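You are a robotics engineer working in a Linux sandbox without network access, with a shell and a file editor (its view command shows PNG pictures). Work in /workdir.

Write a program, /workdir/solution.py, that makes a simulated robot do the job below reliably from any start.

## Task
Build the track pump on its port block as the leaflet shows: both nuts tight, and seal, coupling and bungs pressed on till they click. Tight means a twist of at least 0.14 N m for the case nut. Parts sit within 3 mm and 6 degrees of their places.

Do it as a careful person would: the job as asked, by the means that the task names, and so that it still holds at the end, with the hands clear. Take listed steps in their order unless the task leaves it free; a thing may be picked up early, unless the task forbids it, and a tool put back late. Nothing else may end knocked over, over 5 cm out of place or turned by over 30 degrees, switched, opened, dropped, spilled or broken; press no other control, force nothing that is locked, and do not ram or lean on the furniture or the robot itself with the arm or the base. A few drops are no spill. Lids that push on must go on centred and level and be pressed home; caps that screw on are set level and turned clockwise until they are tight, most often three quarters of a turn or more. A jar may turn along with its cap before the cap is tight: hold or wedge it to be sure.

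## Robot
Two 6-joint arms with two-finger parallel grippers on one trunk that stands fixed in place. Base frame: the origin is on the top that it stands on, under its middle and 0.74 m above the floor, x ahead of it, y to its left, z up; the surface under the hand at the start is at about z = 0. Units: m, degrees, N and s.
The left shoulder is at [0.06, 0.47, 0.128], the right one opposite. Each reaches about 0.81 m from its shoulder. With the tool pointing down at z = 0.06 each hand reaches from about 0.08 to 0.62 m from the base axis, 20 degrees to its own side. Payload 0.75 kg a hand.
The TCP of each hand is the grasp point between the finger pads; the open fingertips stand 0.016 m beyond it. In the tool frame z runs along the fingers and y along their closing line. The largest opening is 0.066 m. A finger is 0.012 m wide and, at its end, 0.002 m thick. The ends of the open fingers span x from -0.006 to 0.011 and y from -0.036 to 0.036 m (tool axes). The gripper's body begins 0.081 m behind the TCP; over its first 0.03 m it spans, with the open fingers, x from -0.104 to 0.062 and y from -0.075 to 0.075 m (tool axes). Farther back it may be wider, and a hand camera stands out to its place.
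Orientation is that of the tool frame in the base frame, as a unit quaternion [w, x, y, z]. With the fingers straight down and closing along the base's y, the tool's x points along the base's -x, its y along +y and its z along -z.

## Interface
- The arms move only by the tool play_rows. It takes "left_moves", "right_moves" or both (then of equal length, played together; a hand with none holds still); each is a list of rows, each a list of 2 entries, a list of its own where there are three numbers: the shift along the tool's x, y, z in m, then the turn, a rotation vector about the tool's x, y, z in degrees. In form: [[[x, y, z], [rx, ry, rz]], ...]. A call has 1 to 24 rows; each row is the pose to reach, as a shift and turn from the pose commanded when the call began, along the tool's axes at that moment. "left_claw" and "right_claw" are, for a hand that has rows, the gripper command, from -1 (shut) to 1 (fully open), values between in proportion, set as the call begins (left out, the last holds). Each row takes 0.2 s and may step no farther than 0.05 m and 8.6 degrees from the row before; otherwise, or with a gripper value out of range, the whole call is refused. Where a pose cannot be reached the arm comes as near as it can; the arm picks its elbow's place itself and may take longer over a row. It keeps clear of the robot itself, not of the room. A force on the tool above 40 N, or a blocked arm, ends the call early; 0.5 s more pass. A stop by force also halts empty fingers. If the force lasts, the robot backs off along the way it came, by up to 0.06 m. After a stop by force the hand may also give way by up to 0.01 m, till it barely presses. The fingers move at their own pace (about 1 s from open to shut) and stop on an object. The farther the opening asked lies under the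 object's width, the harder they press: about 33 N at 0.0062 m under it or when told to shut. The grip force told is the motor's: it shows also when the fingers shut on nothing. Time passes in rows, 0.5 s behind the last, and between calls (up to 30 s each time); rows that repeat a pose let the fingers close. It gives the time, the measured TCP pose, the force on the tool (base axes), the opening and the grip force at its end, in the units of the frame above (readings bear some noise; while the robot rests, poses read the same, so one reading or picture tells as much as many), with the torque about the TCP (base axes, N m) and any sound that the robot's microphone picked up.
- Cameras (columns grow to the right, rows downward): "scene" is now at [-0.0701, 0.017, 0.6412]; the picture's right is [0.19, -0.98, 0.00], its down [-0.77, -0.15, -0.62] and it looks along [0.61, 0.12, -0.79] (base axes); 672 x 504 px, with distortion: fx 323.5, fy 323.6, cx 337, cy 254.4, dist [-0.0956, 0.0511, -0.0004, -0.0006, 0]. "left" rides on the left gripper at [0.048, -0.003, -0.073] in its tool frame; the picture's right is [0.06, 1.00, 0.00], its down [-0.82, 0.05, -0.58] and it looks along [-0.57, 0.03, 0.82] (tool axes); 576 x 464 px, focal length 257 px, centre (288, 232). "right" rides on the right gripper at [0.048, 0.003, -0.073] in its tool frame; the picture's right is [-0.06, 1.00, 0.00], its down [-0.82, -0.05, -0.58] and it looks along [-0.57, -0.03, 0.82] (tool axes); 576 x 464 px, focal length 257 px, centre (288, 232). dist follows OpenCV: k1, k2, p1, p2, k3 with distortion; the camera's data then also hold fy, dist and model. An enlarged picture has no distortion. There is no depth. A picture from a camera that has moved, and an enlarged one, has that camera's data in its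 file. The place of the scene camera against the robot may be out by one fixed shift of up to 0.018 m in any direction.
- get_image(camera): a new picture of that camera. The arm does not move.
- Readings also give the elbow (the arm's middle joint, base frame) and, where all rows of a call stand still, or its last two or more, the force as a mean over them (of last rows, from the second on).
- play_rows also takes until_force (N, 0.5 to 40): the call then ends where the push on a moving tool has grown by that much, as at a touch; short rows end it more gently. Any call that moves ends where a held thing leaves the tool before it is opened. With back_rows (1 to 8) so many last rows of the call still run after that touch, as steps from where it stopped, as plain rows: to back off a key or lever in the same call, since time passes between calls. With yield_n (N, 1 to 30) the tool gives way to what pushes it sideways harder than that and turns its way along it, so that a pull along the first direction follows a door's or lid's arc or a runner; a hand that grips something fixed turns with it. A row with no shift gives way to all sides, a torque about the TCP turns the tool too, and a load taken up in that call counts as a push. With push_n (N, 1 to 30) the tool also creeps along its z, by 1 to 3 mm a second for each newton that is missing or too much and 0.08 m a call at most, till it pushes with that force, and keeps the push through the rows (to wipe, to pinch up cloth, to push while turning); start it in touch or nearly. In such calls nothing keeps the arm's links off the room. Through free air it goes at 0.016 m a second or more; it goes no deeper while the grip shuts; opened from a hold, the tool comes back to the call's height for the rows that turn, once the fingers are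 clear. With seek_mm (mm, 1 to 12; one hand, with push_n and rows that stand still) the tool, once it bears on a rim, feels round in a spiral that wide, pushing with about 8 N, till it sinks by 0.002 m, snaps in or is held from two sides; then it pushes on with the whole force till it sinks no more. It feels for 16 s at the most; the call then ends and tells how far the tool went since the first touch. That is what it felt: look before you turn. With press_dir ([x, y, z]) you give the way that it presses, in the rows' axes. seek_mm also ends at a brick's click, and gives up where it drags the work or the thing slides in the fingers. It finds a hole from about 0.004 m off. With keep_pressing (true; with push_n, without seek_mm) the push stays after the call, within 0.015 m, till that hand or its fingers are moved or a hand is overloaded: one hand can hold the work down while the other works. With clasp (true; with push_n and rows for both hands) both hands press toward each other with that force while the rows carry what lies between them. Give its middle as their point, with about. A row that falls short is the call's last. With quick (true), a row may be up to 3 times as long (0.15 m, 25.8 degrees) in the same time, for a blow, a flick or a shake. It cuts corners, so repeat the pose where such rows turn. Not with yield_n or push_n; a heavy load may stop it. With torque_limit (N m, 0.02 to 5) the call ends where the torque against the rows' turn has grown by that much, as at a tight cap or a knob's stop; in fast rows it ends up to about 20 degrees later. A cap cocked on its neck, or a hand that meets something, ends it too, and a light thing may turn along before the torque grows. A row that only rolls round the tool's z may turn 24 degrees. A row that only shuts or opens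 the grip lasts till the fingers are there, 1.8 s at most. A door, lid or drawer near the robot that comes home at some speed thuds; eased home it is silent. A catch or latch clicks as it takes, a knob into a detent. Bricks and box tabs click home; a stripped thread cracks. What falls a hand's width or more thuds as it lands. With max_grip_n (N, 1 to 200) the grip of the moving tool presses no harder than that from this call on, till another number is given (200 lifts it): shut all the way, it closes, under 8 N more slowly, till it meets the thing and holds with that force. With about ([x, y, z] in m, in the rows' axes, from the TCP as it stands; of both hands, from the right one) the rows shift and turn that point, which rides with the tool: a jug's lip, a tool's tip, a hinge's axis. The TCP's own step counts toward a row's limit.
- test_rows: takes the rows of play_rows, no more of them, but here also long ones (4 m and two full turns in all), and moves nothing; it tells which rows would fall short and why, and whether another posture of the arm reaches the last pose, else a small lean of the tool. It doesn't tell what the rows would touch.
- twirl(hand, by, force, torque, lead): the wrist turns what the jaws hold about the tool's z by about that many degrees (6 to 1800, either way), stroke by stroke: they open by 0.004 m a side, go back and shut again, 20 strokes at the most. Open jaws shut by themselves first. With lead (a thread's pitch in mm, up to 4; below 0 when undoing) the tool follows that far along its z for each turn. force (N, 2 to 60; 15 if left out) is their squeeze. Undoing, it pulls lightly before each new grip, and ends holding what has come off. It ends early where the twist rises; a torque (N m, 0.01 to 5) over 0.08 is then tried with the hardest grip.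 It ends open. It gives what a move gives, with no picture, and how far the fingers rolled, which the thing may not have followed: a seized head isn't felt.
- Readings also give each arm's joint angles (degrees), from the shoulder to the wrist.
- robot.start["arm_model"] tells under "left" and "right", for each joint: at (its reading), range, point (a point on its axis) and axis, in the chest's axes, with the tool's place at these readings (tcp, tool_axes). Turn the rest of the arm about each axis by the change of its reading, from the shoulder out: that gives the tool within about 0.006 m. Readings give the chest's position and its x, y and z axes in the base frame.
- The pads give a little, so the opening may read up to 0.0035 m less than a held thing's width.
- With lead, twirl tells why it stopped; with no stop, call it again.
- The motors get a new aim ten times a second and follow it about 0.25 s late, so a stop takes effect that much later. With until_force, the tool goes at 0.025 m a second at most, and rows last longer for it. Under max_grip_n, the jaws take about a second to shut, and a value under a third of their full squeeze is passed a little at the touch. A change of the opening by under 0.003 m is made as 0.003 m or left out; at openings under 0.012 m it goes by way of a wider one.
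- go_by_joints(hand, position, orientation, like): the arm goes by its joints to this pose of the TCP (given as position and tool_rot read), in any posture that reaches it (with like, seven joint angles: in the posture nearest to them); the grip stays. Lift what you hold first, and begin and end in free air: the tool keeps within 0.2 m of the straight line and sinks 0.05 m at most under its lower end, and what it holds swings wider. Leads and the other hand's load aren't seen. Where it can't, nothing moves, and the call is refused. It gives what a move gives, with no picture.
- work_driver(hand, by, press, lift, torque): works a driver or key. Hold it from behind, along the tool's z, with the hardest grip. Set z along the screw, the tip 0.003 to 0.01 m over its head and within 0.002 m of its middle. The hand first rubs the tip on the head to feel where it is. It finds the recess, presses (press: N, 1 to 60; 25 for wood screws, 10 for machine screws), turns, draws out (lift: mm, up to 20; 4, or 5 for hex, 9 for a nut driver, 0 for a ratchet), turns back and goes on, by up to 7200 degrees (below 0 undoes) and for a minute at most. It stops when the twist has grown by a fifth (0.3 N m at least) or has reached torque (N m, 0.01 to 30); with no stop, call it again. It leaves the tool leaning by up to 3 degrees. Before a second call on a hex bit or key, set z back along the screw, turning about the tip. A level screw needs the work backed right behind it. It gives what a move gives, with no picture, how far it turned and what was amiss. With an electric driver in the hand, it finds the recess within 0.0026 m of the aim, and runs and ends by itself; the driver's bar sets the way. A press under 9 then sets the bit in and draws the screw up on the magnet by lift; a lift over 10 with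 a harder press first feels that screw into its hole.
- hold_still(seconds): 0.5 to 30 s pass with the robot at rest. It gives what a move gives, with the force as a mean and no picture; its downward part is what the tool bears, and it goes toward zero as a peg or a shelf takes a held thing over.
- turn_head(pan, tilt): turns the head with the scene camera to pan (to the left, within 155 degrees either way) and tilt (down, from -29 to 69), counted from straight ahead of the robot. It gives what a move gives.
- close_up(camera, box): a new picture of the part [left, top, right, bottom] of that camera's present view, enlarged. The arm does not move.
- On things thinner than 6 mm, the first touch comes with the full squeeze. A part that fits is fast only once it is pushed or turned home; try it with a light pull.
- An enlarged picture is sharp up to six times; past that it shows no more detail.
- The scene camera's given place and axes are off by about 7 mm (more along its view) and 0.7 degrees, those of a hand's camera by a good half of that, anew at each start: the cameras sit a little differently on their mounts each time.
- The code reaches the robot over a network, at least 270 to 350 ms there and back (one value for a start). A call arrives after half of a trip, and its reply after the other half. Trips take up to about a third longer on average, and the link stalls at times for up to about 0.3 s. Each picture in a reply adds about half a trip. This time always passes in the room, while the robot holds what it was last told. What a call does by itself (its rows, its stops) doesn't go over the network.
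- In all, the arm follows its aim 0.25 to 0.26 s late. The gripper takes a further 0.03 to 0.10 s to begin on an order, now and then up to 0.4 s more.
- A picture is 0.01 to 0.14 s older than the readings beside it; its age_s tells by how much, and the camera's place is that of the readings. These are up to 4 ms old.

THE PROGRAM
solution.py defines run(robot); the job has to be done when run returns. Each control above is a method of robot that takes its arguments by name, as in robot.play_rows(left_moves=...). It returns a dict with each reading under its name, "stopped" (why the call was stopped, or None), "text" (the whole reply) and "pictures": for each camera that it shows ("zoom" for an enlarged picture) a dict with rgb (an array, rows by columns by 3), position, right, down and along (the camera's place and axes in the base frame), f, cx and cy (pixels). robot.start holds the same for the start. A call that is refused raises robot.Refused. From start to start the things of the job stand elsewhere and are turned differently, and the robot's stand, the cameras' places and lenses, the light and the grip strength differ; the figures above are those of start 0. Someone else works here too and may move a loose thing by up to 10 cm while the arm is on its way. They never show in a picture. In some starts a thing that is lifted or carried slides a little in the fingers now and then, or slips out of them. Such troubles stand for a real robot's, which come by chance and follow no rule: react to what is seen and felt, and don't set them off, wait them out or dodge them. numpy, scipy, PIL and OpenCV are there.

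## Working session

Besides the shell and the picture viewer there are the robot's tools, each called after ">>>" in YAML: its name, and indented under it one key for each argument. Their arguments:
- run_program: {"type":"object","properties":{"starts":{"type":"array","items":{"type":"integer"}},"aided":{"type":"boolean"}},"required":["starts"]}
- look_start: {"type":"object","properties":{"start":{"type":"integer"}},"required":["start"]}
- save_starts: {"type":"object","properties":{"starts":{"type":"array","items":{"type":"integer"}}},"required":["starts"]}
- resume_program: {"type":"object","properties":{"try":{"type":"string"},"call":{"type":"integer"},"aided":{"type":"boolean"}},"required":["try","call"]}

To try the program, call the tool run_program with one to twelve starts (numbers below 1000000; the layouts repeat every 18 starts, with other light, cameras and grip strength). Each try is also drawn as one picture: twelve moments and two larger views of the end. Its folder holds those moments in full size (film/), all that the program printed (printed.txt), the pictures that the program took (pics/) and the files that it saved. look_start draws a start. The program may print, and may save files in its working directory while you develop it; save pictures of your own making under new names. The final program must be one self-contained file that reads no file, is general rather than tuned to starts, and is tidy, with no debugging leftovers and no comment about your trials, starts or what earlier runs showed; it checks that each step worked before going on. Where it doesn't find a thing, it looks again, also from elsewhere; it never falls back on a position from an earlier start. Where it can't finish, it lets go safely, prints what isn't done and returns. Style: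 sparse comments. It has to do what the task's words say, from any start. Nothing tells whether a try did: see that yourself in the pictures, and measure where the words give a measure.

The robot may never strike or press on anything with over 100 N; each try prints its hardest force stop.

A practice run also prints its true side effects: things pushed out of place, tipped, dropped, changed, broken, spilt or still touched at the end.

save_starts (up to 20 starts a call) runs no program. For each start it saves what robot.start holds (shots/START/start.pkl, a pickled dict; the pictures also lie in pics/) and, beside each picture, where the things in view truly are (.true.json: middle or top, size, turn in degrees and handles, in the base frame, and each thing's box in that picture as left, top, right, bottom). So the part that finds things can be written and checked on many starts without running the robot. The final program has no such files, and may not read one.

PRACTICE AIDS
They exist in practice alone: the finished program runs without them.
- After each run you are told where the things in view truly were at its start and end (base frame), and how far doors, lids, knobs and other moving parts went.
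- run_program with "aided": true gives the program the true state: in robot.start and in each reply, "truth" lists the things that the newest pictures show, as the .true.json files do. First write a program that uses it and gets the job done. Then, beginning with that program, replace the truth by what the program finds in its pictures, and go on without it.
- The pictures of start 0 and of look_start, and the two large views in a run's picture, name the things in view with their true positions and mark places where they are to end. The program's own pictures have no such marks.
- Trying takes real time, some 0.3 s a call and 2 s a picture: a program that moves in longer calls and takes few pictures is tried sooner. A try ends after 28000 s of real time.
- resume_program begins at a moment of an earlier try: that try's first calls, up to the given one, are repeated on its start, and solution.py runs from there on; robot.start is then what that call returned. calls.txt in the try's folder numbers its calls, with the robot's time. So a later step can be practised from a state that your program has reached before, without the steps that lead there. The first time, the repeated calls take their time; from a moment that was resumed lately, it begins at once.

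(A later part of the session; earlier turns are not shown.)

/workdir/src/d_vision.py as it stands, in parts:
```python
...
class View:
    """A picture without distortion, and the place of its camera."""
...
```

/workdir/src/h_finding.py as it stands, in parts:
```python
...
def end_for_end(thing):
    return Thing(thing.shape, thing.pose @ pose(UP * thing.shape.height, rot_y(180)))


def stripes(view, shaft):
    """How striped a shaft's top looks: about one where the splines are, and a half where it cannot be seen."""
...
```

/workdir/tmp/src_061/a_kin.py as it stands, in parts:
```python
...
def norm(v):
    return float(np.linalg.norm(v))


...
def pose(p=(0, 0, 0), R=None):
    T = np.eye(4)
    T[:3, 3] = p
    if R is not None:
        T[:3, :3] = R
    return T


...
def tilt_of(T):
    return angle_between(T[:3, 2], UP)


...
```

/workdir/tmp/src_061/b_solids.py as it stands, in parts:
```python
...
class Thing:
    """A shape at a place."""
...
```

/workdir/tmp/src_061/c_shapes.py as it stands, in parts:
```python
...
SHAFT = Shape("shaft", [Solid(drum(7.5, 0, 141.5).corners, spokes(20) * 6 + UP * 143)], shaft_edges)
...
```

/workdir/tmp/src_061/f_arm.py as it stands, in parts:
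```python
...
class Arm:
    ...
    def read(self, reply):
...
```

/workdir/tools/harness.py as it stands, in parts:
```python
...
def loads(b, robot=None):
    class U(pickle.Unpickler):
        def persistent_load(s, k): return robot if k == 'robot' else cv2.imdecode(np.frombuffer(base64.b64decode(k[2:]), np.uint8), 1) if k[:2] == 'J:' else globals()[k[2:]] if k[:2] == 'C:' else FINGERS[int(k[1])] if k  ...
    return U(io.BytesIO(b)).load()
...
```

```bash
cd /workdir && cat src/h_finding.py
```

```text
# ---------------------------------------------------------------- finding things

TABLE = np.array([[-70.0, 800.0], [-700.0, 700.0]])
LEAST_MERIT = 0.12

# Colours against the mat's: least and most brightness, redness, blueness, tolerance.
MAT = (-9, 9, 0, 0, 0.10)
PALE = (-0.05, 9, 0.19, 0.16, 0.12)
GREY = (-9, 9, 0.17, 0.14, 0.12)
DARK = (-9, -0.1, 0.18, 0.19, 0.12)
STEEL = (-9, -0.1, 0.13, 0.08, 0.09)
BLUE = (-9, 0.2, 0.06, 0.23, 0.08)
BRASS = (-9, 9, 0.30, -0.48, 0.26)
BROWN = (-9, 9, 0.66, -0.03, 0.2)
RED = (-9, 9, 1.25, 0.14, 0.5)
WOOD = (-9, 9, 0.37, -0.07, 0.11)
COLOURS = {PLATE: BRASS, PISTON: BRASS, BEARING: DARK, COUPLING: DARK, SEAL: BROWN, BUNG: RED}


def plan_view(views, area, scale=1.3):
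    """Joins pictures from one place into one that looks straight down, with so many pixels to a millimetre."""
    eye, size = views[0].eye, np.int32((area[:, 1] - area[:, 0]) * scale)
    cy, cx = (area[:, 1] - eye[:2]) * scale
    lens = np.array([[0, -1, -(cx - 0.5) / eye[2] / scale], [-1, 0, -(cy - 0.5) / eye[2] / scale], [0, 0, -1 / eye[2] / scale]])
    rgb = np.zeros((*size, 3), np.uint8)
    for view in views:
        rays = view.pose[:3, :3] @ [[1, 0, -view.centre[0]], [0, 1, -view.centre[1]], [0, 0, view.focal]]
        cv2.warpPerspective(view.rgb, lens @ rays, rgb.shape[1::-1], rgb, borderMode=cv2.BORDER_TRANSPARENT)
    return View(dict(rgb=rgb, f=eye[2] * scale, cx=cx, cy=cy, position=eye / 1000, right=[0, -1, 0], down=[-1, 0, 0], along=-UP))


def raw_tones(image):
    r, g, b = np.moveaxis(np.log(image + 10), -1, 0)
    return np.stack([np.log(image.max(-1) + 10), r - g, b - g], axis=-1)


def tones(image):
    """Brightness, redness and blueness against those of the mat."""
    tone = raw_tones(image)
    some = tone[::4, ::4][image[::4, ::4].any(-1)]
    greyness = some[:, 1:].max(1)
    mat = np.median(some[greyness <= np.percentile(greyness, 20)], axis=0)
    return tone - np.median(some[np.abs(some - mat)[:, 1:].max(1) < 0.09], axis=0)


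def likeness(tone, colour):
    least, most, red, blue, tolerance = colour
    near = np.clip(1.5 - np.hypot(tone[..., 1] - red, tone[..., 2] - blue) / tolerance, 0, 1)
    return np.float32(near * np.clip(np.minimum(tone[..., 0] - least, most - tone[..., 0]) * 5 + 0.5, 0, 1))


def patch(x, y, z):
    return grid(np.arange(x[0], x[1] + 0.1, 1.5), np.arange(y[0], y[1] + 0.1, 1.5), [z])


def ring(inner, outer, z):
    points = grid(span(outer, 0.7), span(outer, 0.7), [z])
    radius = np.hypot(points[:, 0], points[:, 1])
    return points[(radius >= inner) & (radius <= outer)]


def both_sides(points):
    return np.vstack([points, points * [-1, -1, 1]])


def beside(x, y, z):
    return np.vstack([patch(x, y, z), patch(x, y, z) * [1, -1, 1]])


def around(places, radius):
    return np.vstack([ring(0, radius, 0) + place for place in places])


class Stance:
    """A way for a shape to rest; it is known by level patches that have or lack a colour."""

    def __init__(self, shape, has, lacks, turns=(0,), cell=1.0, rest=np.eye(4)):
        self.shape, self.turns, self.cell, self.rest = shape, turns, cell, rest
        self.marks = [(colour, points, True) for colour, points in has] + [(colour, points, False) for colour, points in lacks]
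        self.turn_doubt = shape.period / 2 if len(turns) == 1 else turns.step


def lying(shape, radius):
    """The pose of a round part on its side, with its top toward x and its middle over the origin."""
    return pose([-shape.height / 2, 0, radius], rot_y(90) @ rot_z(90))


class Lying(Stance):
    """A part of one colour on its side, rolled by one of the given angles; its outline tells which way it points."""

    def __init__(self, shape, radius, colour, rolls=(0,)):
        length = (-0.35 * shape.height, 0.35 * shape.height)
        super().__init__(shape, [(colour, patch(length, (-0.5 * radius, 0.5 * radius), radius))],
                         [(colour, beside(length, (1.8 * radius, 1.8 * radius + 4), radius))],
                         range(0, 180, 4), shape.extent / 60 + 1, lying(shape, radius))
        self.colour, self.rolls, self.turn_doubt = colour, rolls, 600 / shape.extent


BLOCK_STANCE = Stance(BLOCK, [(BLUE, np.vstack([patch((-68, -36), (-30, 30), 28), both_sides(patch((14, 38), (40, 66), 28))])),
                              (DARK, both_sides(patch((-24, 24), (84, 96), 5)))],
                      [(BLUE, np.vstack([patch((54, 70), (-66, 66), 28), patch((-112, -96), (-66, 66), 28)]))], range(0, 360, 4), 3)
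FIXTURES = [
    Stance(LEAFLET, [(PALE, patch((0, 6), (-195, 195), 5)), (MAT, patch((-14, -7), (-195, 195), 0))],
           [(PALE, np.vstack([patch((0, 12), y, 5) for y in ((-235, -215), (215, 235))]))], range(-90, 90, 2), 4),
    Stance(RACK, [(PALE, patch((-41, 41), (-85, 85), 22)), (PALE, both_sides(patch((-38, 38), (90, 100), 5)))],
           [(PALE, both_sides(patch((47, 56), (-100, 100), 11))), (PALE, both_sides(patch((-40, 40), (106, 114), 3)))], range(0, 180, 3), 2),
    Stance(SPANNER, [(WOOD, both_sides(patch((10, 24), (-54, 54), 5)))],
           [(WOOD, both_sides(patch((30, 38), (-54, 54), 3))), (WOOD, patch((-3, 3), (-70, 70), 20))], range(0, 180, 6), 2),
    Stance(PLATE_REST, [(WOOD, np.vstack([both_sides(patch((25, 35), (-28, 28), 5))]))],
           [(WOOD, both_sides(patch((-35, 35), (34, 42), 3))), (MAT, patch((-35, 35), (-28, 28), 5))], range(0, 180, 10), 2),
]
STANCES = [
    Stance(CASE, [(PALE, ring(16, 20, 101)), (PALE, both_sides(patch((36, 47), (-13, 13), 81))), (PALE, both_sides(patch((60, 64), (-5, 5), 81)))],
           [(PALE, around([[54, 0, 81], [-54, 0, 81], [0, 0, 95]], 3))], range(0, 180, 4), 2),
    Stance(BARREL, [(PALE, np.vstack([ring(9, 12, 42), ring(26, 27.5, 42)]))],
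           [(PALE, around(BORES + UP * 42, 4)), (PALE, ring(0, 5, 42))], range(0, 51, 6), 1.5),
    Stance(PLATE, [(BRASS, ring(23, 27, 22)), (BRASS, ring(10, 15, 22))], [(BRASS, ring(33, 37, 20))], rest=pose(UP * 16)),
    Stance(PLATE, [(BRASS, ring(23, 27, 6)), (BRASS, ring(10, 15, 6))], [(BRASS, ring(33, 37, 4)), (WOOD, ring(34, 38, 0))]),
    Stance(SHAFT, [(PALE, ring(0, 4, 148)), (STEEL, ring(0, 4, 105)), (STEEL, ring(0, 4, 75)), (PALE, ring(12, 18, 40))], [],
           rest=pose(UP * 5)),
    Stance(BEARING, [(DARK, ring(11, 26, 12))], [(DARK, ring(33, 37, 6))], cell=1.5),
    Stance(COUPLING, [(DARK, ring(0, 15, 20)), (DARK, ring(0, 13, 3))], [(DARK, ring(26, 30, 14))], cell=1.5),
    Stance(BUNG, [(RED, ring(0, 10, 24))], [(RED, ring(17, 20, 20))]),
    Stance(SEAL, [(BROWN, ring(9, 14, 11))], [(BROWN, ring(19, 22, 8))]),
    Stance(PISTON, [(BRASS, ring(0, 4, 42))], [(BRASS, ring(10, 12, 39))]),
    Stance(PISTON, [(BRASS, patch((15, 19), (-4, 4), 9))], [(BRASS, ring(10, 12, 7) + [17, 0, 0]), (MAT, patch((-17, 10), (-3, 3), 10))],
           range(0, 360, 10), rest=lying(PISTON, 6)),
    Stance(NUT, [(PALE, ring(4.8, 6.3, 6))], [(PALE, ring(0, 2.5, 6)), (PALE, ring(10.5, 12.5, 4))]),
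]
FALLEN_STANCES = [
    Lying(CASE, 37, GREY, (-24, -8, 8, 24)), Lying(BARREL, 29, GREY), Lying(SHAFT, 7.5, GREY),
    Lying(COUPLING, 17, DARK, (0, 30, 60, 90)), Lying(BUNG, 12, RED),
]


def end_for_end(thing):
    return Thing(thing.shape, thing.pose @ pose(UP * thing.shape.height, rot_y(180)))


def stripes(view, shaft):
    """How striped a shaft's top looks: about one where the splines are, and a half where it cannot be seen."""
    T = shaft.pose @ pose(R=rot_z(bearing(apply(inverse(shaft.pose), view.eye))))
    points = apply(T, np.vstack([spokes(72, -50)[:21] * 7.5 + UP * z for z in range(108, 148)]))
    shades = np.log(view.colours(points).reshape(5, 8, 21, 3).mean((1, 3)) + 10)
    waves = np.median(np.abs(shades[:, 6:] + shades[:, :-6] - 2 * shades[:, 3:-3]), axis=1)
    seen = view.shows(points).reshape(5, -1).mean(1) > 0.9
    return max((waves * seen).max(), 0 if seen[3] else 0.5)


def doubts(thing, doubted):
    return sum(other.shape is thing.shape and norm(other.top - thing.top) < 10
               and angle_between(other.pose[:3, 2], thing.pose[:3, 2]) < 12 for other in doubted)


class Finder:
    """Finds things in pictures from one place: on an area of the table, or on top of a base that stands there."""

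    def __init__(self, views, area, known, base=None):
        self.area, self.level, self.view = area, 0.0, plan_view(views, area + [-60, 60])
        if base:
            corners = apply(base.pose, base.shape.solids[0].corners)
            self.area, self.level = np.c_[corners.min(0), corners.max(0)][:2], corners[:, 2].max()
        self.view.blockers = views[0].blockers + list(known)
        self.view.blockers += [Thing(PISTON_ROOM, thing.pose) for thing in known if thing.shape in FILLED_BARREL[1:]]
        self.likeness = functools.cache(functools.partial(likeness, tones(self.view.image)))

    def candidates(self, stance, count):
        """Free places at which the stance's colours match best, with their scores."""
        xs, ys = [np.arange(low, high, stance.cell) for low, high in self.area]
        places = np.stack([*np.meshgrid(xs, ys, indexing="ij"), np.full((len(xs), len(ys)), self.level)], axis=-1)
        layers = [sample(cv2.GaussianBlur(self.likeness(colour), (0, 0), 0.5 * stance.cell),
                         self.view.project(places + UP * points[0, 2])) for colour, points, _ in stance.marks]
        best, best_turn = np.zeros((2, len(xs), len(ys)), np.float32)
        for turn in stance.turns:
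            score = 1.0
            for layer, (_, points, has) in zip(layers, stance.marks):
                cells = np.round((points @ rot_z(turn).T)[:, :2] / stance.cell).astype(int)
                reach = np.abs(cells).max(0)
                kernel = np.zeros(2 * reach + 1, np.float32)
                np.add.at(kernel, tuple((cells + reach).T), 1 / len(cells))
                share = cv2.filter2D(layer, -1, kernel, borderType=cv2.BORDER_CONSTANT)
                score = score * (share if has else 1 - share)
            best, best_turn = np.maximum(best, score), np.where(score > best, turn, best_turn)
        found = []
        for _ in range(count + 40):
            cell = np.unravel_index(best.argmax(), best.shape)
            if best[cell] < 0.08 or len(found) == count:
                break
            T = pose(places[cell], rot_z(best_turn[cell]))
            in_sight = self.view.shows(apply(T, stance.marks[0][1][::7] + UP * 3)).mean() > 0.4
            if in_sight and self.is_free(Thing(stance.shape, T @ stance.rest)):
                found.append((float(best[cell]), T @ stance.rest))
            cv2.circle(best, (int(cell[1]), int(cell[0])), int(max(stance.shape.radius * 0.8, 9) / stance.cell), 0, -1)
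        return found

    def is_free(self, thing):
        """Whether it takes neither the room of a known thing nor, in the picture, the top of one of its kind."""
        skin = apply(thing.pose, thing.shape.skin[::2])
        upper = np.linspace(thing.place, thing.top, 12)[3:-3] if thing.lies else skin[skin[:, 2] >= skin[:, 2].mean()]
        tops = [self.view.project(other.top) for other in self.view.blockers if other.shape is thing.shape]
        apart = 1.5 * thing.shape.radius * self.view.pixels_per_mm(thing.top)
        return clearance(upper, self.view.blockers, 5) > -3 and all(norm(top - self.view.project(thing.top)) > apart for top in tops)

    def match_outline(self, stance, T):
        """How well a lying part's outline near this pose can cover its colour, and where; once for each way round."""
        middle = apply(T, UP * stance.shape.height / 2)
        pixel, scale = self.view.project(middle), self.view.pixels_per_mm(middle)
        half, slack = int(1.2 * stance.shape.extent * scale) + 6, int(0.3 * stance.shape.extent * scale)
        window = cv2.getRectSubPix(self.likeness(stance.colour), (2 * (half + slack) + 1,) * 2, pixel.tolist())
        matches = []
        for turn, roll in itertools.product(range(0, 360, 5), stance.rolls):
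            turned = twisted(T, pose(middle), np.r_[0, 0, turn, 0, 0, 0]) @ pose(R=rot_z(roll))
            inside = np.zeros((2 * half + 1,) * 2, np.float32)
            for solid in stance.shape.solids:
                corners = self.view.project(apply(turned, solid.corners)) - pixel + half
                cv2.fillConvexPoly(inside, cv2.convexHull(np.int32(corners * 16)), 1, shift=4)
            rim = cv2.dilate(inside, np.ones((11, 11))) - inside
            within, outside = [cv2.matchTemplate(window, mask / mask.sum(), cv2.TM_CCORR) for mask in (inside, rim)]
            _, score, _, shift = cv2.minMaxLoc(within * (1 - outside))
            matches.append((score, pose(self.view.on_level(pixel + shift - slack, middle[2]) - middle) @ turned))
        matches.sort(key=lambda match: -match[0])
        return [matches[0], next(match for match in matches if match[1][:3, 2] @ matches[0][1][:3, 2] < 0)]

    def examine(self, stance, T):
        """How well the edges match near this pose, and where."""
        shape, half = stance.shape, stance.turn_doubt
        frame = pose(apply(T @ inverse(stance.rest), stance.marks[0][1].mean(0)))
        starts = [twisted(T, frame, np.r_[0, 0, turn, 0, 0, 0]) for turn in span(half, min(half / 3, 8) or 1)]
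        found, score = search(self.view, shape, starts, frame, grid([0], [0], [0], span(4, 0.8), span(4, 0.8), [0]), 0.8)
        fit = Fit(self.view, shape, found, frame, [0.1, 0.1, 5 if half else 0.01, 3, 3, 0.1], 2.0)
        if shape is SHAFT and isinstance(stance, Lying):
            score *= 0.9 + stripes(self.view, Thing(shape, fit.pose)) / 2
        return score * fit.support, fit.pose

    def bare_picture(self):
        """The picture, with the known parts and the leaflet blacked out."""
        rgb = np.maximum(self.view.rgb, 1)
        for part in [thing for thing in self.view.blockers if thing.shape in PARTS + FILLED_BARREL + [LEAFLET]]:
            hull = cv2.convexHull(np.int32(self.view.project(part.corners)))
            cv2.polylines(cv2.fillConvexPoly(rgb, hull, 0), [hull], True, 0, 7)
        return rgb

    def arrivals(self, earlier, shape):
        """Places where something like this part has turned up since an earlier bare picture; the likeliest first."""
        bare, colour = self.bare_picture(), self.likeness(COLOURS.get(shape, GREY))
        now, then = [np.log(cv2.GaussianBlur(np.float32(rgb), (0, 0), 1.0) + 20) for rgb in (bare, earlier)]
        change = np.maximum(now - cv2.dilate(then, np.ones((3, 3))), cv2.erode(then, np.ones((3, 3))) - now).max(-1)
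        new = np.uint8((change > 0.14) & (self.likeness(MAT) + self.likeness(WOOD) < 0.8) & bare.any(-1))
        for operation, size in ((cv2.MORPH_OPEN, 2), (cv2.MORPH_CLOSE, 9), (cv2.MORPH_OPEN, 5)):
            new = cv2.morphologyEx(new, operation, np.ones((size, size)))
        _, labels, _, pixels = cv2.connectedComponentsWithStats(new)
        area, coloured, uncovered = [np.bincount(labels.ravel(), weights.ravel()) + 1 for weights in (new, colour, ~earlier.any(-1))]
        doubt = np.abs(np.log(area / 2 / shape.radius / (shape.radius + shape.height))) + 0.1 * area / coloured + uncovered / area
        places = [self.resting_place(pixels[k], shape) for k in np.argsort(doubt) if doubt[k] < 2.5]
        return [place for place in places if place[2] < 100 and np.all((self.area[:, 0] < place[:2]) & (place[:2] < self.area[:, 1]))]

    def resting_place(self, pixel, shape):
        """Where the middle of a part that is seen at this pixel meets the table or a known thing."""
        half = min(shape.radius, shape.height / 2, 37)
        places = [self.view.on_level(pixel, z) for z in np.arange(half, 200, 2)[::-1]]
        return next((place for place in places if clearance(place[None] - UP * half, self.view.blockers, 5) < 1), places[-1])

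    def fixture(self, stance):
        found = [Thing(stance.shape, T) for _, T in self.candidates(stance, 1)]
        self.view.blockers += found
        return found

    def parts(self, stances, count, doubted):
        """The best finds, but for those that a closer look has not borne out."""
        options = []
        for stance in stances:
            matches = self.candidates(stance, count + 4)
            if isinstance(stance, Lying):
                matches = [match for _, T in matches for match in self.match_outline(stance, T)]
            for colour_match, T in matches:
                edge_match, T = self.examine(stance, T)
                thing = Thing(stance.shape, T)
                if not doubts(thing, doubted):
                    options.append((colour_match * edge_match, thing))
        found = []
        for merit, thing in sorted(options, key=lambda option: -option[0]):
            if merit > LEAST_MERIT and len(found) < count and self.is_free(thing):
                found.append(thing)
                self.view.blockers.append(thing)
        return found


# ---------------------------------------------------------------- parts that may have tumbled

REVERSIBLE = (BEARING, SEAL, NUT)
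Find = collections.namedtuple("Find", "merit support thing")
NO_FIND = Find(0, 0, None)


def hue_bonus(view, thing, shifts):
    """Above zero where the picture has a part's colours, for each shift in pixels; upright steel mirrors the mat."""
    shape = thing.shape
    marks = [(COLOURS.get(shape, GREY), spokes(8) * 0.8 * shape.solids[0].high[0] + UP * shape.height / 2)]
    if shape in (PISTON, SHAFT):
        marks = [(GREY, grid([0], [0], np.linspace(3, shape.height - 14, 7)))] * (45 < tilt_of(thing.pose) < 135)
    if shape is PISTON and angle_between(thing.pose[:3, 2], view.eye - thing.top) < 135:
        marks.append((BRASS, spokes(4) * 2.5 + UP * 38))
    bonus = np.zeros(len(shifts))
    for colour, points in marks:
        points = apply(thing.pose, points)
        bonus += view.shows(points) @ (sample(view.hues(colour), view.project(points)[:, None] + shifts) - 0.6) / len(points)
    return 0.4 * bonus


def attitudes(shape):
    for tilt in range(0, 91 if shape in REVERSIBLE else 181, 15):
        azimuths = np.linspace(0, 360, max(round(24 * np.sin(np.radians(tilt))), 1), endpoint=False)
        for azimuth, roll in itertools.product(azimuths, np.arange(0, max(shape.period - 1, 1), 20)):
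            yield rot_z(azimuth) @ rot_y(tilt) @ rot_z(roll - azimuth)


def rough_poses(views, shape, middle, step):
    """Poses near the middle where edges and colours of all pictures agree most: the best of all, and the best of each tilt."""
    offsets, shifts, found = grid(*[span(10 * step, step)] * 3), grid(*[range(-12, 13)] * 2), []
    cells = [step * view.pixels_per_mm(middle) for view in views]
    spots = [(view.project(middle + offsets) - view.project(middle))[None, :, ::-1] / cell + 12 for view, cell in zip(views, cells)]
    for R in attitudes(shape):
        thing, total = Thing(shape, pose(middle, R) @ pose(-UP * shape.height / 2)), np.zeros(len(offsets))
        for view, cell, spot in zip(views, cells, spots):
            trace = Trace(view, thing, 2 + len(shape.solids) // 2)
            if len(trace.points) >= 8:
                scores = trace.scores(shifts[None] * cell, 0.6 * cell) + hue_bonus(view, thing, shifts * cell)
                scores = (scores - 0.3) * len(trace.points)
                total += sample(np.pad(np.float32(scores.reshape(25, 25)), 1, constant_values=-99), spot + 1)[0]
        found.append((total.max(), shifted(thing.pose, offsets[total.argmax()])))
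    found = [(round(tilt_of(T)), T) for _, T in sorted(found, key=lambda option: -option[0])]
    tilts = [tilt for tilt, _ in found]
    return [T for rank, (tilt, T) in enumerate(found) if rank < 12 or tilts[:rank].count(tilt) < (1 if tilt % 90 else 5)]


def crossing(eyes, points):
    """Where the lines of sight through the points meet."""
    across = [np.eye(3) * 1.001 - np.outer(unit(point - eye), unit(point - eye)) for eye, point in zip(eyes, points)]
    return np.linalg.solve(sum(across), sum(matrix @ point for matrix, point in zip(across, points)))


def at_rest(thing, eye, obstacles, snap):
    """The pose squared up by at most this angle, and moved along the line of sight onto its support if that is near."""
    axis, sight = thing.pose[:3, 2], (eye - thing.middle) / (eye - thing.middle)[2]
    square = rot_z(bearing(axis)) @ rot_y(round(tilt_of(thing.pose) / 90) * 90) @ UP
    squared = twisted(thing.pose, pose(thing.middle), np.r_[rot_vector(rot_onto(axis, square)), 0, 0, 0])
    for T in [squared] * (angle_between(axis, square) < snap) + [thing.pose]:
        skin = apply(T, thing.shape.skin)
        rises = span(3.5, 0.5)
        free = [clearance(skin + sight * rise, obstacles, 1.0) > -0.3 for rise in rises]
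        if skin[:, 2].min() < 5:
            return shifted(T, -sight * skin[:, 2].min())
        if any(free) and not free[0]:
            return shifted(T, sight * rises[free.index(True)])
    return thing.pose


def fit_freely(views, shape, T, step, obstacles, snap):
    """Refines a rough pose; its merit goes by the length of matching edge, and by how likely a part is to rest so."""
    thing, eye = Thing(shape, T), np.mean([view.eye for view in views], axis=0)
    for reach, turn, depth in ((2.0, 8, 0.1), (1.2, 4, 0.1), (0.8, 0.2, 2.0 if shape.radius > 10 else 0.1)):
        fits = []
        for view in views:
            frame = pose(thing.middle, rot_onto(UP, thing.middle - view.eye))
            fits.append(Fit(view, shape, thing.pose, frame, [turn, turn, turn, 2 * step, 2 * step, depth],
                            reach * step * view.pixels_per_mm(thing.middle)))
            thing.pose = fits[-1].pose
        if turn > 1:
            middles = [Thing(shape, fit.pose).middle for fit in fits]
            thing.pose = shifted(thing.pose, crossing([view.eye for view in views], middles) - thing.middle)
        if turn == 4:
            thing.pose = at_rest(thing, eye, obstacles, snap)
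        elif depth > 1:
            thing.pose = at_rest(thing, views[-1].eye, obstacles, 0)
    counts, supports = np.array([(fit.count, fit.support) for fit in fits]).T
    supports += [hue_bonus(view, thing, np.zeros((1, 2)))[0] for view in views]
    skin = apply(thing.pose, shape.skin)
    propped = shape in (CASE, BUNG) or clearance(skin[skin[:, 2] > skin[:, 2].min() + 4], obstacles, 4) < 4
    weight = 1.4 if abs(wrap(tilt_of(thing.pose), 90)) < 2 else 1.0 if propped else 0.4
    if shape is SHAFT:
        thing = max(thing, end_for_end(thing), key=lambda shaft: sum(stripes(view, shaft) for view in views))
    if not shape.period:
        thing.pose = thing.pose @ pose(R=rot_z(bearing(thing.pose[2, :2])))
    return Find(weight * counts @ (supports - 0.4), counts @ supports / (counts.sum() + 10), thing)


def find_freely(views, shape, middle, obstacles):
    """The best find for a part that lies any way up near this place."""
    step = max(shape.extent / 25, 1.0)
    obstacles = [thing for thing in obstacles if thing.gap(middle[None], 200) < 200]
    for view in views:
        view.any_way_up, hues = True, raw_tones(view.image) * [0, 1, 1] + [-1, *GREY[2:4]]
        view.hues = functools.cache(functools.partial(likeness, hues))
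        view.blockers += [thing for thing in obstacles if thing.gap(middle[None], 100) > shape.extent / 2]
    starts, finds = rough_poses(views, shape, middle, max(step, min(shape.extent / 8, 2.4))), []
    for view in views:
        view.blockers += obstacles
    for snap in (8, 30, 8):
        finds += [fit_freely(views, shape, T, step, obstacles, snap) for T in starts]
        finds = [find for find in finds if find.thing.middle[2] > 0 and clearance(find.thing.middle[None], obstacles, 5) > -1]
        finds.sort(key=lambda find: -find.merit)
        starts = [find.thing.pose for find in finds[:4]]
        starts += [end_for_end(find.thing).pose for find in finds[:2] if shape not in REVERSIBLE]
    return finds[0] if finds else NO_FIND
```

```bash
cd /workdir && cat src/j_workplace.py
```

```text
# ---------------------------------------------------------------- the workplace

# Views of the block for calibration: lean, sway, roll, distance.
BLOCK_VIEWS = [(10, 0, 0, 290), (25, 15, -50, 290), (15, -15, -100, 290), (30, 0, -140, 300), (45, -10, -20, 380),
               (20, 15, 60, 280), (25, -15, 110, 290), (10, 0, 150, 280), (5, 10, 20, 250)]
# Views of the table from a hand: the turn toward the other arm, and the distance from the shoulder.
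TABLE_VIEWS = [(45, 420), (15, 420), (75, 420), (60, 230), (0, 230)]
TIPPING = {PLATE: (70, 76), BEARING: (50, 62), SEAL: (40, 52), NUT: (35, 45)}


class Workplace:
    """What is known about the table, and the handling of things on it."""

    def __init__(self, robot):
        self.robot, self.scene = robot, Camera(robot, "scene")
        self.sounds = []
        self.arms = [Arm(robot, side, self.sounds) for side in SIDES]
        self.fixed = [Thing(POST, pose())] + [Thing(ARM_FOOT, pose(SHOULDER[side] * [1, 1, 0])) for side in SIDES]
        self.loose, self.doubted, self.wanted = [], [], collections.Counter(PARTS)
        self.disturbed, self.dropped, self.taken = set(), False, []
        self.block = self.scene_pose = self.first_picture = self.hold = self.entered = self.seen_again = None

    def obstacles(self, *left_out):
        return [thing for thing in self.fixed + self.loose + [self.entered] if thing and thing not in left_out]

    def travel(self, arm, tool):
        """The joints' friction can pass for a force and stop the arm, which then goes on more slowly."""
        hold = self.hold if self.hold and self.hold.arm is arm else None
        for pace in (30, 15, 8):
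            load, gently = hold and Thing(hold.shape, hold.grip), arm.load > 3 or pace < 30
            arrived = arm.follow(route(arm, arm.joints_for(tool), self.obstacles(), arm.opening, load, gently), pace)
            if hold:
                hold.check()
            if arrived:
                return
        raise Trouble("the %s arm is stopped on its way" % arm.side)

    def rest_pose(self, arm):
        return pose(SHOULDER[arm.side] + [290, 0, 150], DOWN)

    def park(self, *arms):
        for arm in arms:
            if norm(arm.miss(self.rest_pose(arm), np.zeros(3))) > 40:
                self.travel(arm, self.rest_pose(arm))

    def approach(self, arm, tool, opening):
        """Brings an empty hand to a pose, once the other one is out of its way."""
        self.park(*[other for other in self.arms if other is not arm])
        if abs(arm.opening - opening) > 3:
            arm.set_opening(opening, 2)
        self.travel(arm, tool)

    def prepare(self):
        for arm in self.arms:
            arm.take_up(arm.joints_for(self.rest_pose(arm)))
        self.robot.turn_head(pan=0, tilt=58)
        views = self.find_block()
        finder = Finder(views, TABLE, self.fixed)
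        for stance in FIXTURES:
            self.fixed += finder.fixture(stance)
        self.take_stock(finder)
        self.first_picture = finder.bare_picture()
        for arm in self.arms:
            self.calibrate(arm)
            self.feel_fingertips(arm)
        self.search_further(views)

    def find_block(self):
        """Finds the block, which then tells where the scene camera truly is."""
        for _ in range(3):
            views = self.scene.tiles(self.scene.whole().pose, TABLE, 4)
            finder = Finder(views, TABLE, self.fixed)
            fits = [sight_block(finder.view, T, 3) for _, T in finder.candidates(BLOCK_STANCE, 3)]
            fit = max(fits, key=lambda fit: fit.support, default=None)
            if fit and fit.support > 0.5:
                self.block = Thing(BLOCK, pose(fit.pose[:3, 3] * [1, 1, 0], rot_z(bearing(fit.pose[:3, 0]))))
                self.fixed.append(self.block)
                self.scene_pose = self.block.pose @ inverse(fit.pose) @ views[0].pose
                for view in views:
                    view.pose = self.scene_pose
                return views
        raise Trouble("the port block is not in sight")

    def missing(self):
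        return self.wanted - collections.Counter(part.shape for part in self.loose + [self.entered] if part)

    def take_stock(self, finder):
        for shape, count in self.missing().items():
            stances = [stance for stance in STANCES + FALLEN_STANCES * (shape in self.disturbed) if stance.shape is shape]
            self.loose += finder.parts(stances, count, self.doubted)
        for part in self.loose:
            if part.shape is SHAFT and tilt_of(part.pose) < 10 and all(thing.shape is not SHAFT_STAND for thing in self.fixed):
                self.fixed.append(Thing(SHAFT_STAND, pose(part.place * [1, 1, 0])))

    def search_further(self, scene_views):
        """Looks for what is missing from the hands, then on top of block and rack, and last at the doubted places."""
        sights = [(scene_views, TABLE)]
        for (turn, distance), arm in itertools.product(TABLE_VIEWS, self.arms):
            if self.missing():
                azimuth = -turn * np.sign(SHOULDER[arm.side][1])
                tool = pose(SHOULDER[arm.side] + rot_z(azimuth) @ [distance, 0, 130], hand_turn(azimuth, 0))
                self.approach(arm, tool, FULL_OPENING)
                area = (SHOULDER[arm.side] + rot_z(azimuth) @ [distance + 110, 0, 0])[:2, None] + [-300, 300]
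                sights.append((arm.scan(area), area))
                self.take_stock(Finder(*sights[-1], self.obstacles()))
        for sight, base in itertools.product(sights, self.fixed):
            if self.missing() and base.shape in (BLOCK, RACK):
                self.take_stock(Finder(*sight, self.obstacles(), base))
        if self.missing() and self.doubted:
            self.doubted.clear()
            for sight in sights:
                self.take_stock(Finder(*sight, self.obstacles()))

    def survey(self, shape, hints=()):
        """Finds the loose parts anew; for a lost part of this shape it also looks where it was taken, and at the hints."""
        self.park(*self.arms)
        views = self.scene.tiles(self.scene_pose, TABLE, 4)
        for view in views:
            view.pose = self.scene_pose
        self.dropped |= bool(self.missing())
        earlier, self.loose, self.seen_again = self.loose, [], None
        finder = Finder(views, TABLE, self.obstacles())
        self.take_stock(finder)
        self.check_finds(earlier)
        if self.missing()[shape]:
            finder.view.blockers = self.obstacles()
            arrivals = finder.arrivals(self.first_picture, shape)
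            self.track_down(shape, arrivals[:1] + list(hints) + arrivals[1:4] + self.taken)
        earlier += self.loose
        self.search_further(views)
        self.check_finds(earlier)
        if self.seen_again and self.missing()[self.seen_again.shape]:
            self.loose.append(self.seen_again)

    def check_finds(self, earlier):
        """Once something has been dropped, a part in a new place may be leaning or upside down."""
        for part in list(self.loose):
            known = any(other.shape is part.shape and norm(other.top - part.top) < 6 for other in earlier)
            if self.dropped and not known:
                self.loose.remove(part)
                seen = self.inspect(part.shape, part.middle).thing
                differs = seen and (norm(seen.top - part.top) > 5 or angle_between(seen.pose[:3, 2], part.pose[:3, 2]) > 2.5)
                self.loose.append(seen if differs else part)

    def track_down(self, shape, places):
        best = NO_FIND
        for place in places:
            if best.support < 0.7:
                best = max(best, self.inspect(shape, place), key=lambda find: find.support)
        self.loose += [best.thing] if best.support else []

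    def inspect(self, shape, place):
        """Looks from two sides for a part that lies any way up near a place; a weak and doubted find is a last resort."""
        half, obstacles, options, views = 0.45 * shape.extent + 12, self.obstacles(), [], []
        probes = place + UP * 3 + np.vstack([spokes(6) * half / 3, [0, 0, 0]])
        for arm, lean, sway, roll in itertools.product(self.arms, (0, 15, 30, 45), (0, 25, -25), (0, 90, -90)):
            tool = self.viewing_pose(arm, place, lean, sway, roll, 170 + shape.extent / 2)
            if tool is not None:
                eye = apply(tool, arm.calibration.mount[:3, 3])
                hidden = np.any([thing.hides(probes, eye, -0.5) for thing in obstacles], axis=0).mean()
                cost = 60 * hidden + posture_cost(arm, tool, 5) + angle_between(eye - place, UP) / 5
                options.append((cost, arm, tool, eye - place))
        while options and len(views) < 2:
            _, arm, tool, sight = options.pop(int(np.argmin([option[0] for option in options])))
            with contextlib.suppress(Trouble):
                self.approach(arm, tool, FULL_OPENING)
                views.append(arm.look(place + grid(*[(-half, half)] * 3)))
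                options = [(cost + 5 * (other is not arm), other, tool, way) for cost, other, tool, way in options
                           if angle_between(way, sight) > 24]
        find = find_freely(views, shape, place, obstacles) if len(views) == 2 else NO_FIND
        convincing = find.support > 0.62 if shape is NUT else find.support > 0.48 and find.merit > 47
        if convincing and doubts(find.thing, self.doubted):
            self.seen_again, convincing = find.thing, find.support > 0.7 and doubts(find.thing, self.doubted) < 3
        return find if convincing else NO_FIND

    def viewing_pose(self, arm, place, lean, sway, roll, distance):
        """The pose from which the hand's camera sees a place, if the hand has room there."""
        R = rot_z(bearing(place - SHOULDER[arm.side])) @ rot_y(-lean) @ rot([sway, 0, 0]) @ rot_z(roll) @ DOWN
        tool = pose(place - R @ (np.array([-0.25, 0, 0.968]) * distance + arm.calibration.mount[:3, 3]), R)
        if posture_cost(arm, tool, 5) < 10 and clearance(hand_points(tool, FULL_OPENING), self.obstacles(), 30) > min(28, distance / 10):
            return tool
        return None

    def calibrate(self, arm):
        for lean, sway, roll, distance in BLOCK_VIEWS:
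            for more in range(0, 35, 5):
                tool = self.viewing_pose(arm, apply(self.block.pose, UP * BLOCK_TOP), lean + more, sway, roll, distance)
                if tool is not None:
                    self.approach(arm, tool, FULL_OPENING)
                    view = arm.look()
                    fit = sight_block(view, self.block.pose, 8 if len(arm.calibration.sightings) < 2 else 2.5)
                    if fit.support > 0.6 and fit.count > 150:
                        arm.calibration.add(view, fit, self.block.pose)
                    break
        if len(arm.calibration.sightings) < 4:
            raise Trouble("the %s hand's camera did not find the block" % arm.side)

    def touching_pose(self, arms, spots, opening, rise):
        """The arm and the most upright free pose for the fingertips to touch one of the spots, along its x."""
        options = []
        for arm, spot, lean in itertools.product(arms, spots, (0, 3, 6, 10, 15, 20, 25, 30, 40)):
            tool = spot @ pose(R=hand_turn(0, lean))
            tool = tool @ pose(-lowest_tip(tool))
            cost = posture_cost(arm, tool, rise) + lean / 2
            if cost < np.inf:
                joints = arm.calibration.joints(tool)
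                sideways = abs(arm.motion(joints, lowest_tip(tool))[2, 3])
                options.append((cost + 12 * sideways + np.abs(joints - arm.joints).max() / 40, arm, tool))
        best, best_cost, obstacles = None, 80, self.obstacles(self.entered)
        for cost, arm, tool in sorted(options, key=lambda option: option[0]):
            if cost < best_cost:
                cost += crowding(arm, raised(tool, 8), opening, obstacles)
                best, best_cost = ((arm, tool), cost) if cost < best_cost else (best, best_cost)
        if best is None:
            raise Trouble("no hand has room there")
        return best

    def feel_fingertips(self, arm):
        """Touches the block once, to learn how far the fingertips reach beyond the camera."""
        spots = [self.block.pose @ pose([-56, 0, BLOCK_TOP], rot_z(turn)) for turn in range(0, 360, 15)]
        _, tool = self.touching_pose([arm], spots, 12, 30)
        self.approach(arm, raised(tool, 12), 12)
        arm.press(raised(tool, -2), FINGERTIP, 3)
        arm.calibration.add_touch(arm.joints, lowest_tip(arm.tool), BLOCK_TOP)
        arm.slide(raised(tool, 15))

    def locate(self, arm, thing, doubt, turn_doubt=12, height_doubt=0.0):
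        """Fits a thing whose pose is roughly known in a close picture from the hand."""
        corners = np.vstack([thing.corners + UP * way * height_doubt for way in (1, -1)])
        view = arm.look(corners, 6 + doubt * 1.5)
        view.blockers += [other for other in self.obstacles(thing, self.entered) if norm(other.place - thing.place) < 200
                          and other.corners[:, 2].max() > corners[:, 2].min() + 1]
        view.blockers += [self.hold.thing] if self.hold else []
        frame, free = pose(thing.top), thing.shape.period > 0 or thing.lies
        starts = [twisted(thing.pose, frame, np.r_[0, 0, turn, 0, 0, rise])
                  for turn in span(turn_doubt * free, 3) for rise in span(height_doubt, 2)]
        found, _ = search(view, thing.shape, starts, frame, grid([0], [0], [0], span(doubt, 0.7), span(doubt, 0.7), [0]), 0.7)
        frame = pose(Thing(thing.shape, found).top)
        return Fit(view, thing.shape, found, frame, [0.2, 0.2, 10 if free else 0.01, 5, 5, 1.5], 1.2 * view.pixels_per_mm(frame[:3, 3]))

    def take_hold(self, plan, opening=0):
        part, arm, depth = plan.part, plan.arm, GRIPS[plan.part.shape][1]
        self.approach(arm, arm.above(part.pose @ plan.grip, depth + 28), plan.opening)
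        fit = self.locate(arm, part, 10)
        self.doubted.append(part)
        self.taken = [part.middle]
        if fit.support > (0.28 if part.lies else 0.4):
            part.pose = fit.pose
        elif part is not self.seen_again:
            raise Trouble("the %s is not where it was" % part.shape.name)
        if part.shape is SHAFT and part.lies and stripes(fit.view, end_for_end(part)) > stripes(fit.view, part) + 0.4:
            raise Trouble("the shaft lies the other way round")
        tool = part.pose @ plan.grip
        arm.settle(raised(tool, max(depth + 3, 8)), FINGERTIP, 1.3, 2)
        arm.slide(tool, FINGERTIP, 5)
        arm.lower(tool, FINGERTIP, 0)
        arm.set_opening(opening, 6)
        self.hold = Hold(arm, part)
        self.loose.remove(part)
        self.hold.check()
        self.doubted.remove(part)

    def pick(self, plan):
        arm, shape = plan.arm, plan.part.shape
        self.take_hold(plan)
        arm.load = GRIPS[shape][2]
        arm.slide(arm.above(arm.tool, 45 if shape is SHAFT else 25))
        self.hold.check()
        self.hold.look()

    def release(self, gap=7):
        arm, part = self.hold.arm, self.hold.thing
        tool, arm.load, self.hold = arm.tool, 0, None
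        arm.ease_off()
        arm.set_opening(min(GRIPS[part.shape][0] + gap, FULL_OPENING), 4)
        arm.slide(arm.above(tool, max(part.corners[:, 2].max() - apply(tool, lowest_tip(tool))[2], 0) + 24))

    def swing_up(self, part):
        """The lying case is too heavy to keep its angle in the fingers; in a light grip it swings onto its foot."""
        plan, way = plan_swing(part, self.arms, self.obstacles(part))
        if plan.cost > 90 or hinge_of(part)[2, 3] > 7:
            self.shove(part)
            raise Trouble("no hand can stand the %s up" % part.shape.name)
        arm, (width, _, weight) = plan.arm, GRIPS[part.shape]
        self.take_hold(plan, width - 4)
        path, arm.load = swing(part, arm.tool, *way), weight / 2
        arm.follow([arm.joints_for(tool) for tool in path[1:]], 10, 2, 0)
        self.release(FULL_OPENING)
        self.survey(part.shape)

    def shove(self, part):
        plan = plan_shove(part, self.arms, self.obstacles(part))
        if plan:
            arm, start, end = plan
            rise = part.corners[:, 2].max() - apply(start, FINGERTIP)[2] + 20
            self.approach(arm, arm.above(start, rise), 0)
            arm.settle(start, FINGERTIP, 1.5, 2)
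            arm.slide(end)
            arm.slide(arm.above(blend(arm.tool, start, 0.3), rise))
            self.dropped = True
        else:
            self.doubted.append(part)

    def set_down(self, goal):
        hold = self.hold
        self.travel(hold.arm, hold.tool_for(raised(goal, 25)))
        hold.look()
        hold.settle(raised(goal, 6))
        hold.lower(raised(goal, -1.5), 0)
        self.loose.append(Thing(hold.shape, goal))
        self.release()

    def free_places(self, part, arms):
        """Places on the table with room all round, the handiest for the arms first."""
        places = grid(range(150, 480, 25), range(-330, 340, 25), [0])
        obstacles = self.obstacles(part)

        def cost(place):
            room = clearance(place + grid([0], [0], [3, 20]), obstacles, 120.0) - part.shape.radius
            distances = [norm((place - SHOULDER[arm.side])[:2]) for arm in arms]
            return 3 * max(0, 70 - room) + sum(max(0, far - 480, 330 - far) for far in distances) + norm(place - part.place) / 20

        return [pose(place) for place in sorted(places, key=cost)]

    def plan_relay(self, parts, taker):
        """The best plan to stand one of the parts up at a place where the taker reaches it well."""
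        best = Plan(np.inf)
        for arm in self.arms:
            for goal, part in itertools.product(self.free_places(parts[0], {arm, taker})[:2], parts):
                best = plan_grasp(part, goal, 25, [arm], SIDE_LEANS if part.lies else LEANS, self.obstacles(part), best=best)
        return best

    def plan_turn(self, part, best, plan_onward):
        """A better plan, if there is one, that lays a fallen part on its side, where the plan for its next move is a good one.

        A flat part is set on its rim instead, at a tilt from which it tips onto its underside."""
        shape, obstacles = part.shape, self.obstacles(part)
        for arm in self.arms:
            goals = []
            for place, turn, tilt in itertools.product(self.free_places(part, [arm])[:2], range(0, 360, 45), TIPPING.get(shape, [90])):
                turn += bearing(SHOULDER[arm.side] - place[:3, 3])
                laid = Thing(shape, place @ pose(R=rot_z(turn) @ rot_y(tilt)) @ pose(-UP * shape.height / 2))
                laid.pose = raised(laid.pose, -laid.corners[:, 2].min())
                if clearance(apply(laid.pose, shape.skin), obstacles, 10) > 8 and (tilt < 90 or plan_onward(laid, part, arm).cost < 30):
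                    goals.append(laid.pose)
            best = plan_carry(part, goals, arm, obstacles, best)
        return best
```

```bash
cd /workdir && cat > tmp/str2.py <<'EOF'
exec(open('/workdir/tools/dev.py').read())
for run in sorted(glob.glob('/workdir/runs/0[456]*')):
    if not os.path.exists(run+'/fits.pkl') or not os.path.exists(run+'/trace.txt') or 'DROP shaft' not in open(run+'/trace.txt').read(): continue
    L={n:r for n,_,_,r in pickle.load(open(run+'/log.pkl','rb'))};best={}
    for b in pickle.load(open(run+'/fits.pkl','rb')):
        f=loads(b)
        if f['shape'] is SHAFT and f['tag'] and 35<tilt_of(f['out']) and f['support']>0.42 and f['support']*f['count']>best.get(f['tag'],(60,))[0]: best[f['tag']]=(f['support']*f['count'],f)
    for tag,(_,f) in best.items():
        p=dict(L[int(tag.split('_')[0])]['pictures']['zoom']);p['rgb']=np.array(Image.open(f'{run}/v{tag}.jpg'));v=View(p);v.pose=f['pose'];v.blockers=f['blockers']
        t=Thing(SHAFT,f['out'])
        print(run[-12:],tag[:4],'%.2f'%f['support'],'stripes %.2f %.2f'%(stripes(v,t),stripes(v,end_for_end(t))), 'dir',t.pose[:3,2].round(2),'dist %.0f'%norm(v.eye-t.middle))
EOF
time python3 tmp/str2.py 2>&1 | tail -70
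```

```text
061_start226 284_ 0.87 stripes 1.09 0.29 dir [-0.47  0.88  0.05] dist 243
061_start226 286_ 0.75 stripes 0.28 1.15 dir [ 0.45 -0.89 -0.08] dist 241
061_start226 293_ 0.99 stripes 0.50 0.16 dir [-0.47  0.88  0.  ] dist 140
061_start226 299_ 0.90 stripes 1.57 0.09 dir [-0.46  0.89  0.  ] dist 113
061_start227 412_ 0.74 stripes 0.50 0.03 dir [ 0.1  -0.14 -0.98] dist 205
061_start227 414_ 0.84 stripes 0.50 0.81 dir [ 0.04  0.07 -1.  ] dist 238
061_start227 541_ 0.89 stripes 0.35 0.68 dir [ 0.46  0.03 -0.89] dist 186
061_start227 539_ 0.54 stripes 0.51 0.15 dir [ 0.21 -0.24 -0.95] dist 180
061_start227 545_ 0.61 stripes 0.31 0.50 dir [-0.7   0.2   0.68] dist 251
061_start227 543_ 0.58 stripes 0.12 0.50 dir [-0.05 -0.98  0.2 ] dist 298
061_start227 549_ 0.45 stripes 0.10 0.45 dir [-0.01  0.08 -1.  ] dist 116
061_start227 552_ 0.91 stripes 0.50 0.50 dir [-0.27  0.5  -0.82] dist 208
061_start227 607_ 0.53 stripes 0.31 0.71 dir [ 0.61  0.12 -0.79] dist 186
061_start227 605_ 0.71 stripes 0.03 0.24 dir [-0.07 -0.06 -1.  ] dist 269
061_start227 644_ 0.74 stripes 0.05 0.09 dir [ 0.49 -0.08 -0.87] dist 183
061_start227 642_ 0.45 stripes 0.21 0.50 dir [0.43 0.78 0.46] dist 263
061_start227 648_ 0.77 stripes 0.50 0.50 dir [-0.97  0.08  0.24] dist 225
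061_start227 646_ 0.56 stripes 0.50 0.04 dir [ 0.01 -0.99 -0.14] dist 297
061_start227 652_ 0.55 stripes 0.13 0.50 dir [ 0.09 -0.07 -0.99] dist 184
061_start227 656_ 0.61 stripes 0.05 0.58 dir [ 0.4   0.16 -0.9 ] dist 161
061_start227 727_ 0.50 stripes 0.04 0.08 dir [-0.07 -1.   -0.01] dist 229
061_start227 729_ 0.68 stripes 0.05 0.34 dir [-0.03 -0.99 -0.1 ] dist 234
061_start227 754_ 0.89 stripes 0.50 0.04 dir [ 0.5  -0.03 -0.87] dist 198
061_start227 752_ 0.64 stripes 0.50 0.47 dir [ 0.26 -0.24 -0.94] dist 200
061_start227 758_ 0.80 stripes 0.50 0.09 dir [ 0.15 -0.03 -0.99] dist 248
061_start227 756_ 0.55 stripes 0.22 0.05 dir [-0.01 -1.   -0.01] dist 296
061_start227 762_ 0.90 stripes 0.50 0.64 dir [-0.03  0.06 -1.  ] dist 148
061_start227 845_ 0.78 stripes 0.50 1.11 dir [-0.02  0.08 -1.  ] dist 88
061_start227 857_ 0.99 stripes 0.50 0.99 dir [-0.85  0.53  0.  ] dist 135
061_start227 865_ 0.90 stripes 0.35 0.63 dir [-0.86  0.52 -0.01] dist 110
061_start227 894_ 0.84 stripes 0.20 0.62 dir [ 0.45  0.01 -0.89] dist 183
061_start227 896_ 0.52 stripes 0.50 0.35 dir [-0.1  -0.21 -0.97] dist 255
061_start227 898_ 0.48 stripes 0.03 0.03 dir [ 0.66 -0.26 -0.71] dist 259
061_start227 900_ 0.68 stripes 0.99 0.20 dir [0.33 0.68 0.65] dist 332
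061_start227 902_ 0.72 stripes 0.69 0.50 dir [ 0.67  0.69 -0.28] dist 250
061_start227 904_ 0.91 stripes 0.21 0.14 dir [ 0.17 -0.21 -0.96] dist 182
061_start227 906_ 0.54 stripes 0.50 0.01 dir [ 0.53  0.09 -0.84] dist 234
061_start227 908_ 0.54 stripes 0.50 0.07 dir [ 0.52 -0.35 -0.78] dist 201
061_start227 965_ 0.49 stripes 0.28 0.93 dir [-0.6 -0.8 -0. ] dist 147
061_start227 971_ 0.46 stripes 0.25 1.64 dir [-0.59 -0.8   0.03] dist 105
061_start227 973_ 0.70 stripes 0.13 1.83 dir [ 0.81 -0.57  0.13] dist 104
061_start227 983_ 0.81 stripes 0.34 1.43 dir [ 0.82 -0.58  0.  ] dist 142
061_start227 989_ 0.77 stripes 0.34 0.50 dir [ 0.81 -0.58  0.  ] dist 97
061_start228 351_ 0.94 stripes 0.12 1.42 dir [ 0.95  0.08 -0.29] dist 225
061_start228 353_ 0.88 stripes 1.05 0.28 dir [-0.97 -0.1   0.23] dist 226
061_start228 362_ 0.93 stripes 0.19 1.82 dir [ 0.96  0.1  -0.25] dist 149
061_start228 370_ 0.86 stripes 0.13 1.76 dir [ 0.96  0.1  -0.25] dist 110
061_start228 372_ 0.82 stripes 0.13 1.64 dir [ 0.92 -0.4  -0.  ] dist 110
061_start228 382_ 0.86 stripes 0.16 1.34 dir [ 0.91 -0.41  0.  ] dist 150
061_start228 388_ 0.82 stripes 0.45 0.50 dir [ 0.92 -0.39  0.  ] dist 99
real	0m2.667s
user	0m2.721s
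sys	0m0.100s
```

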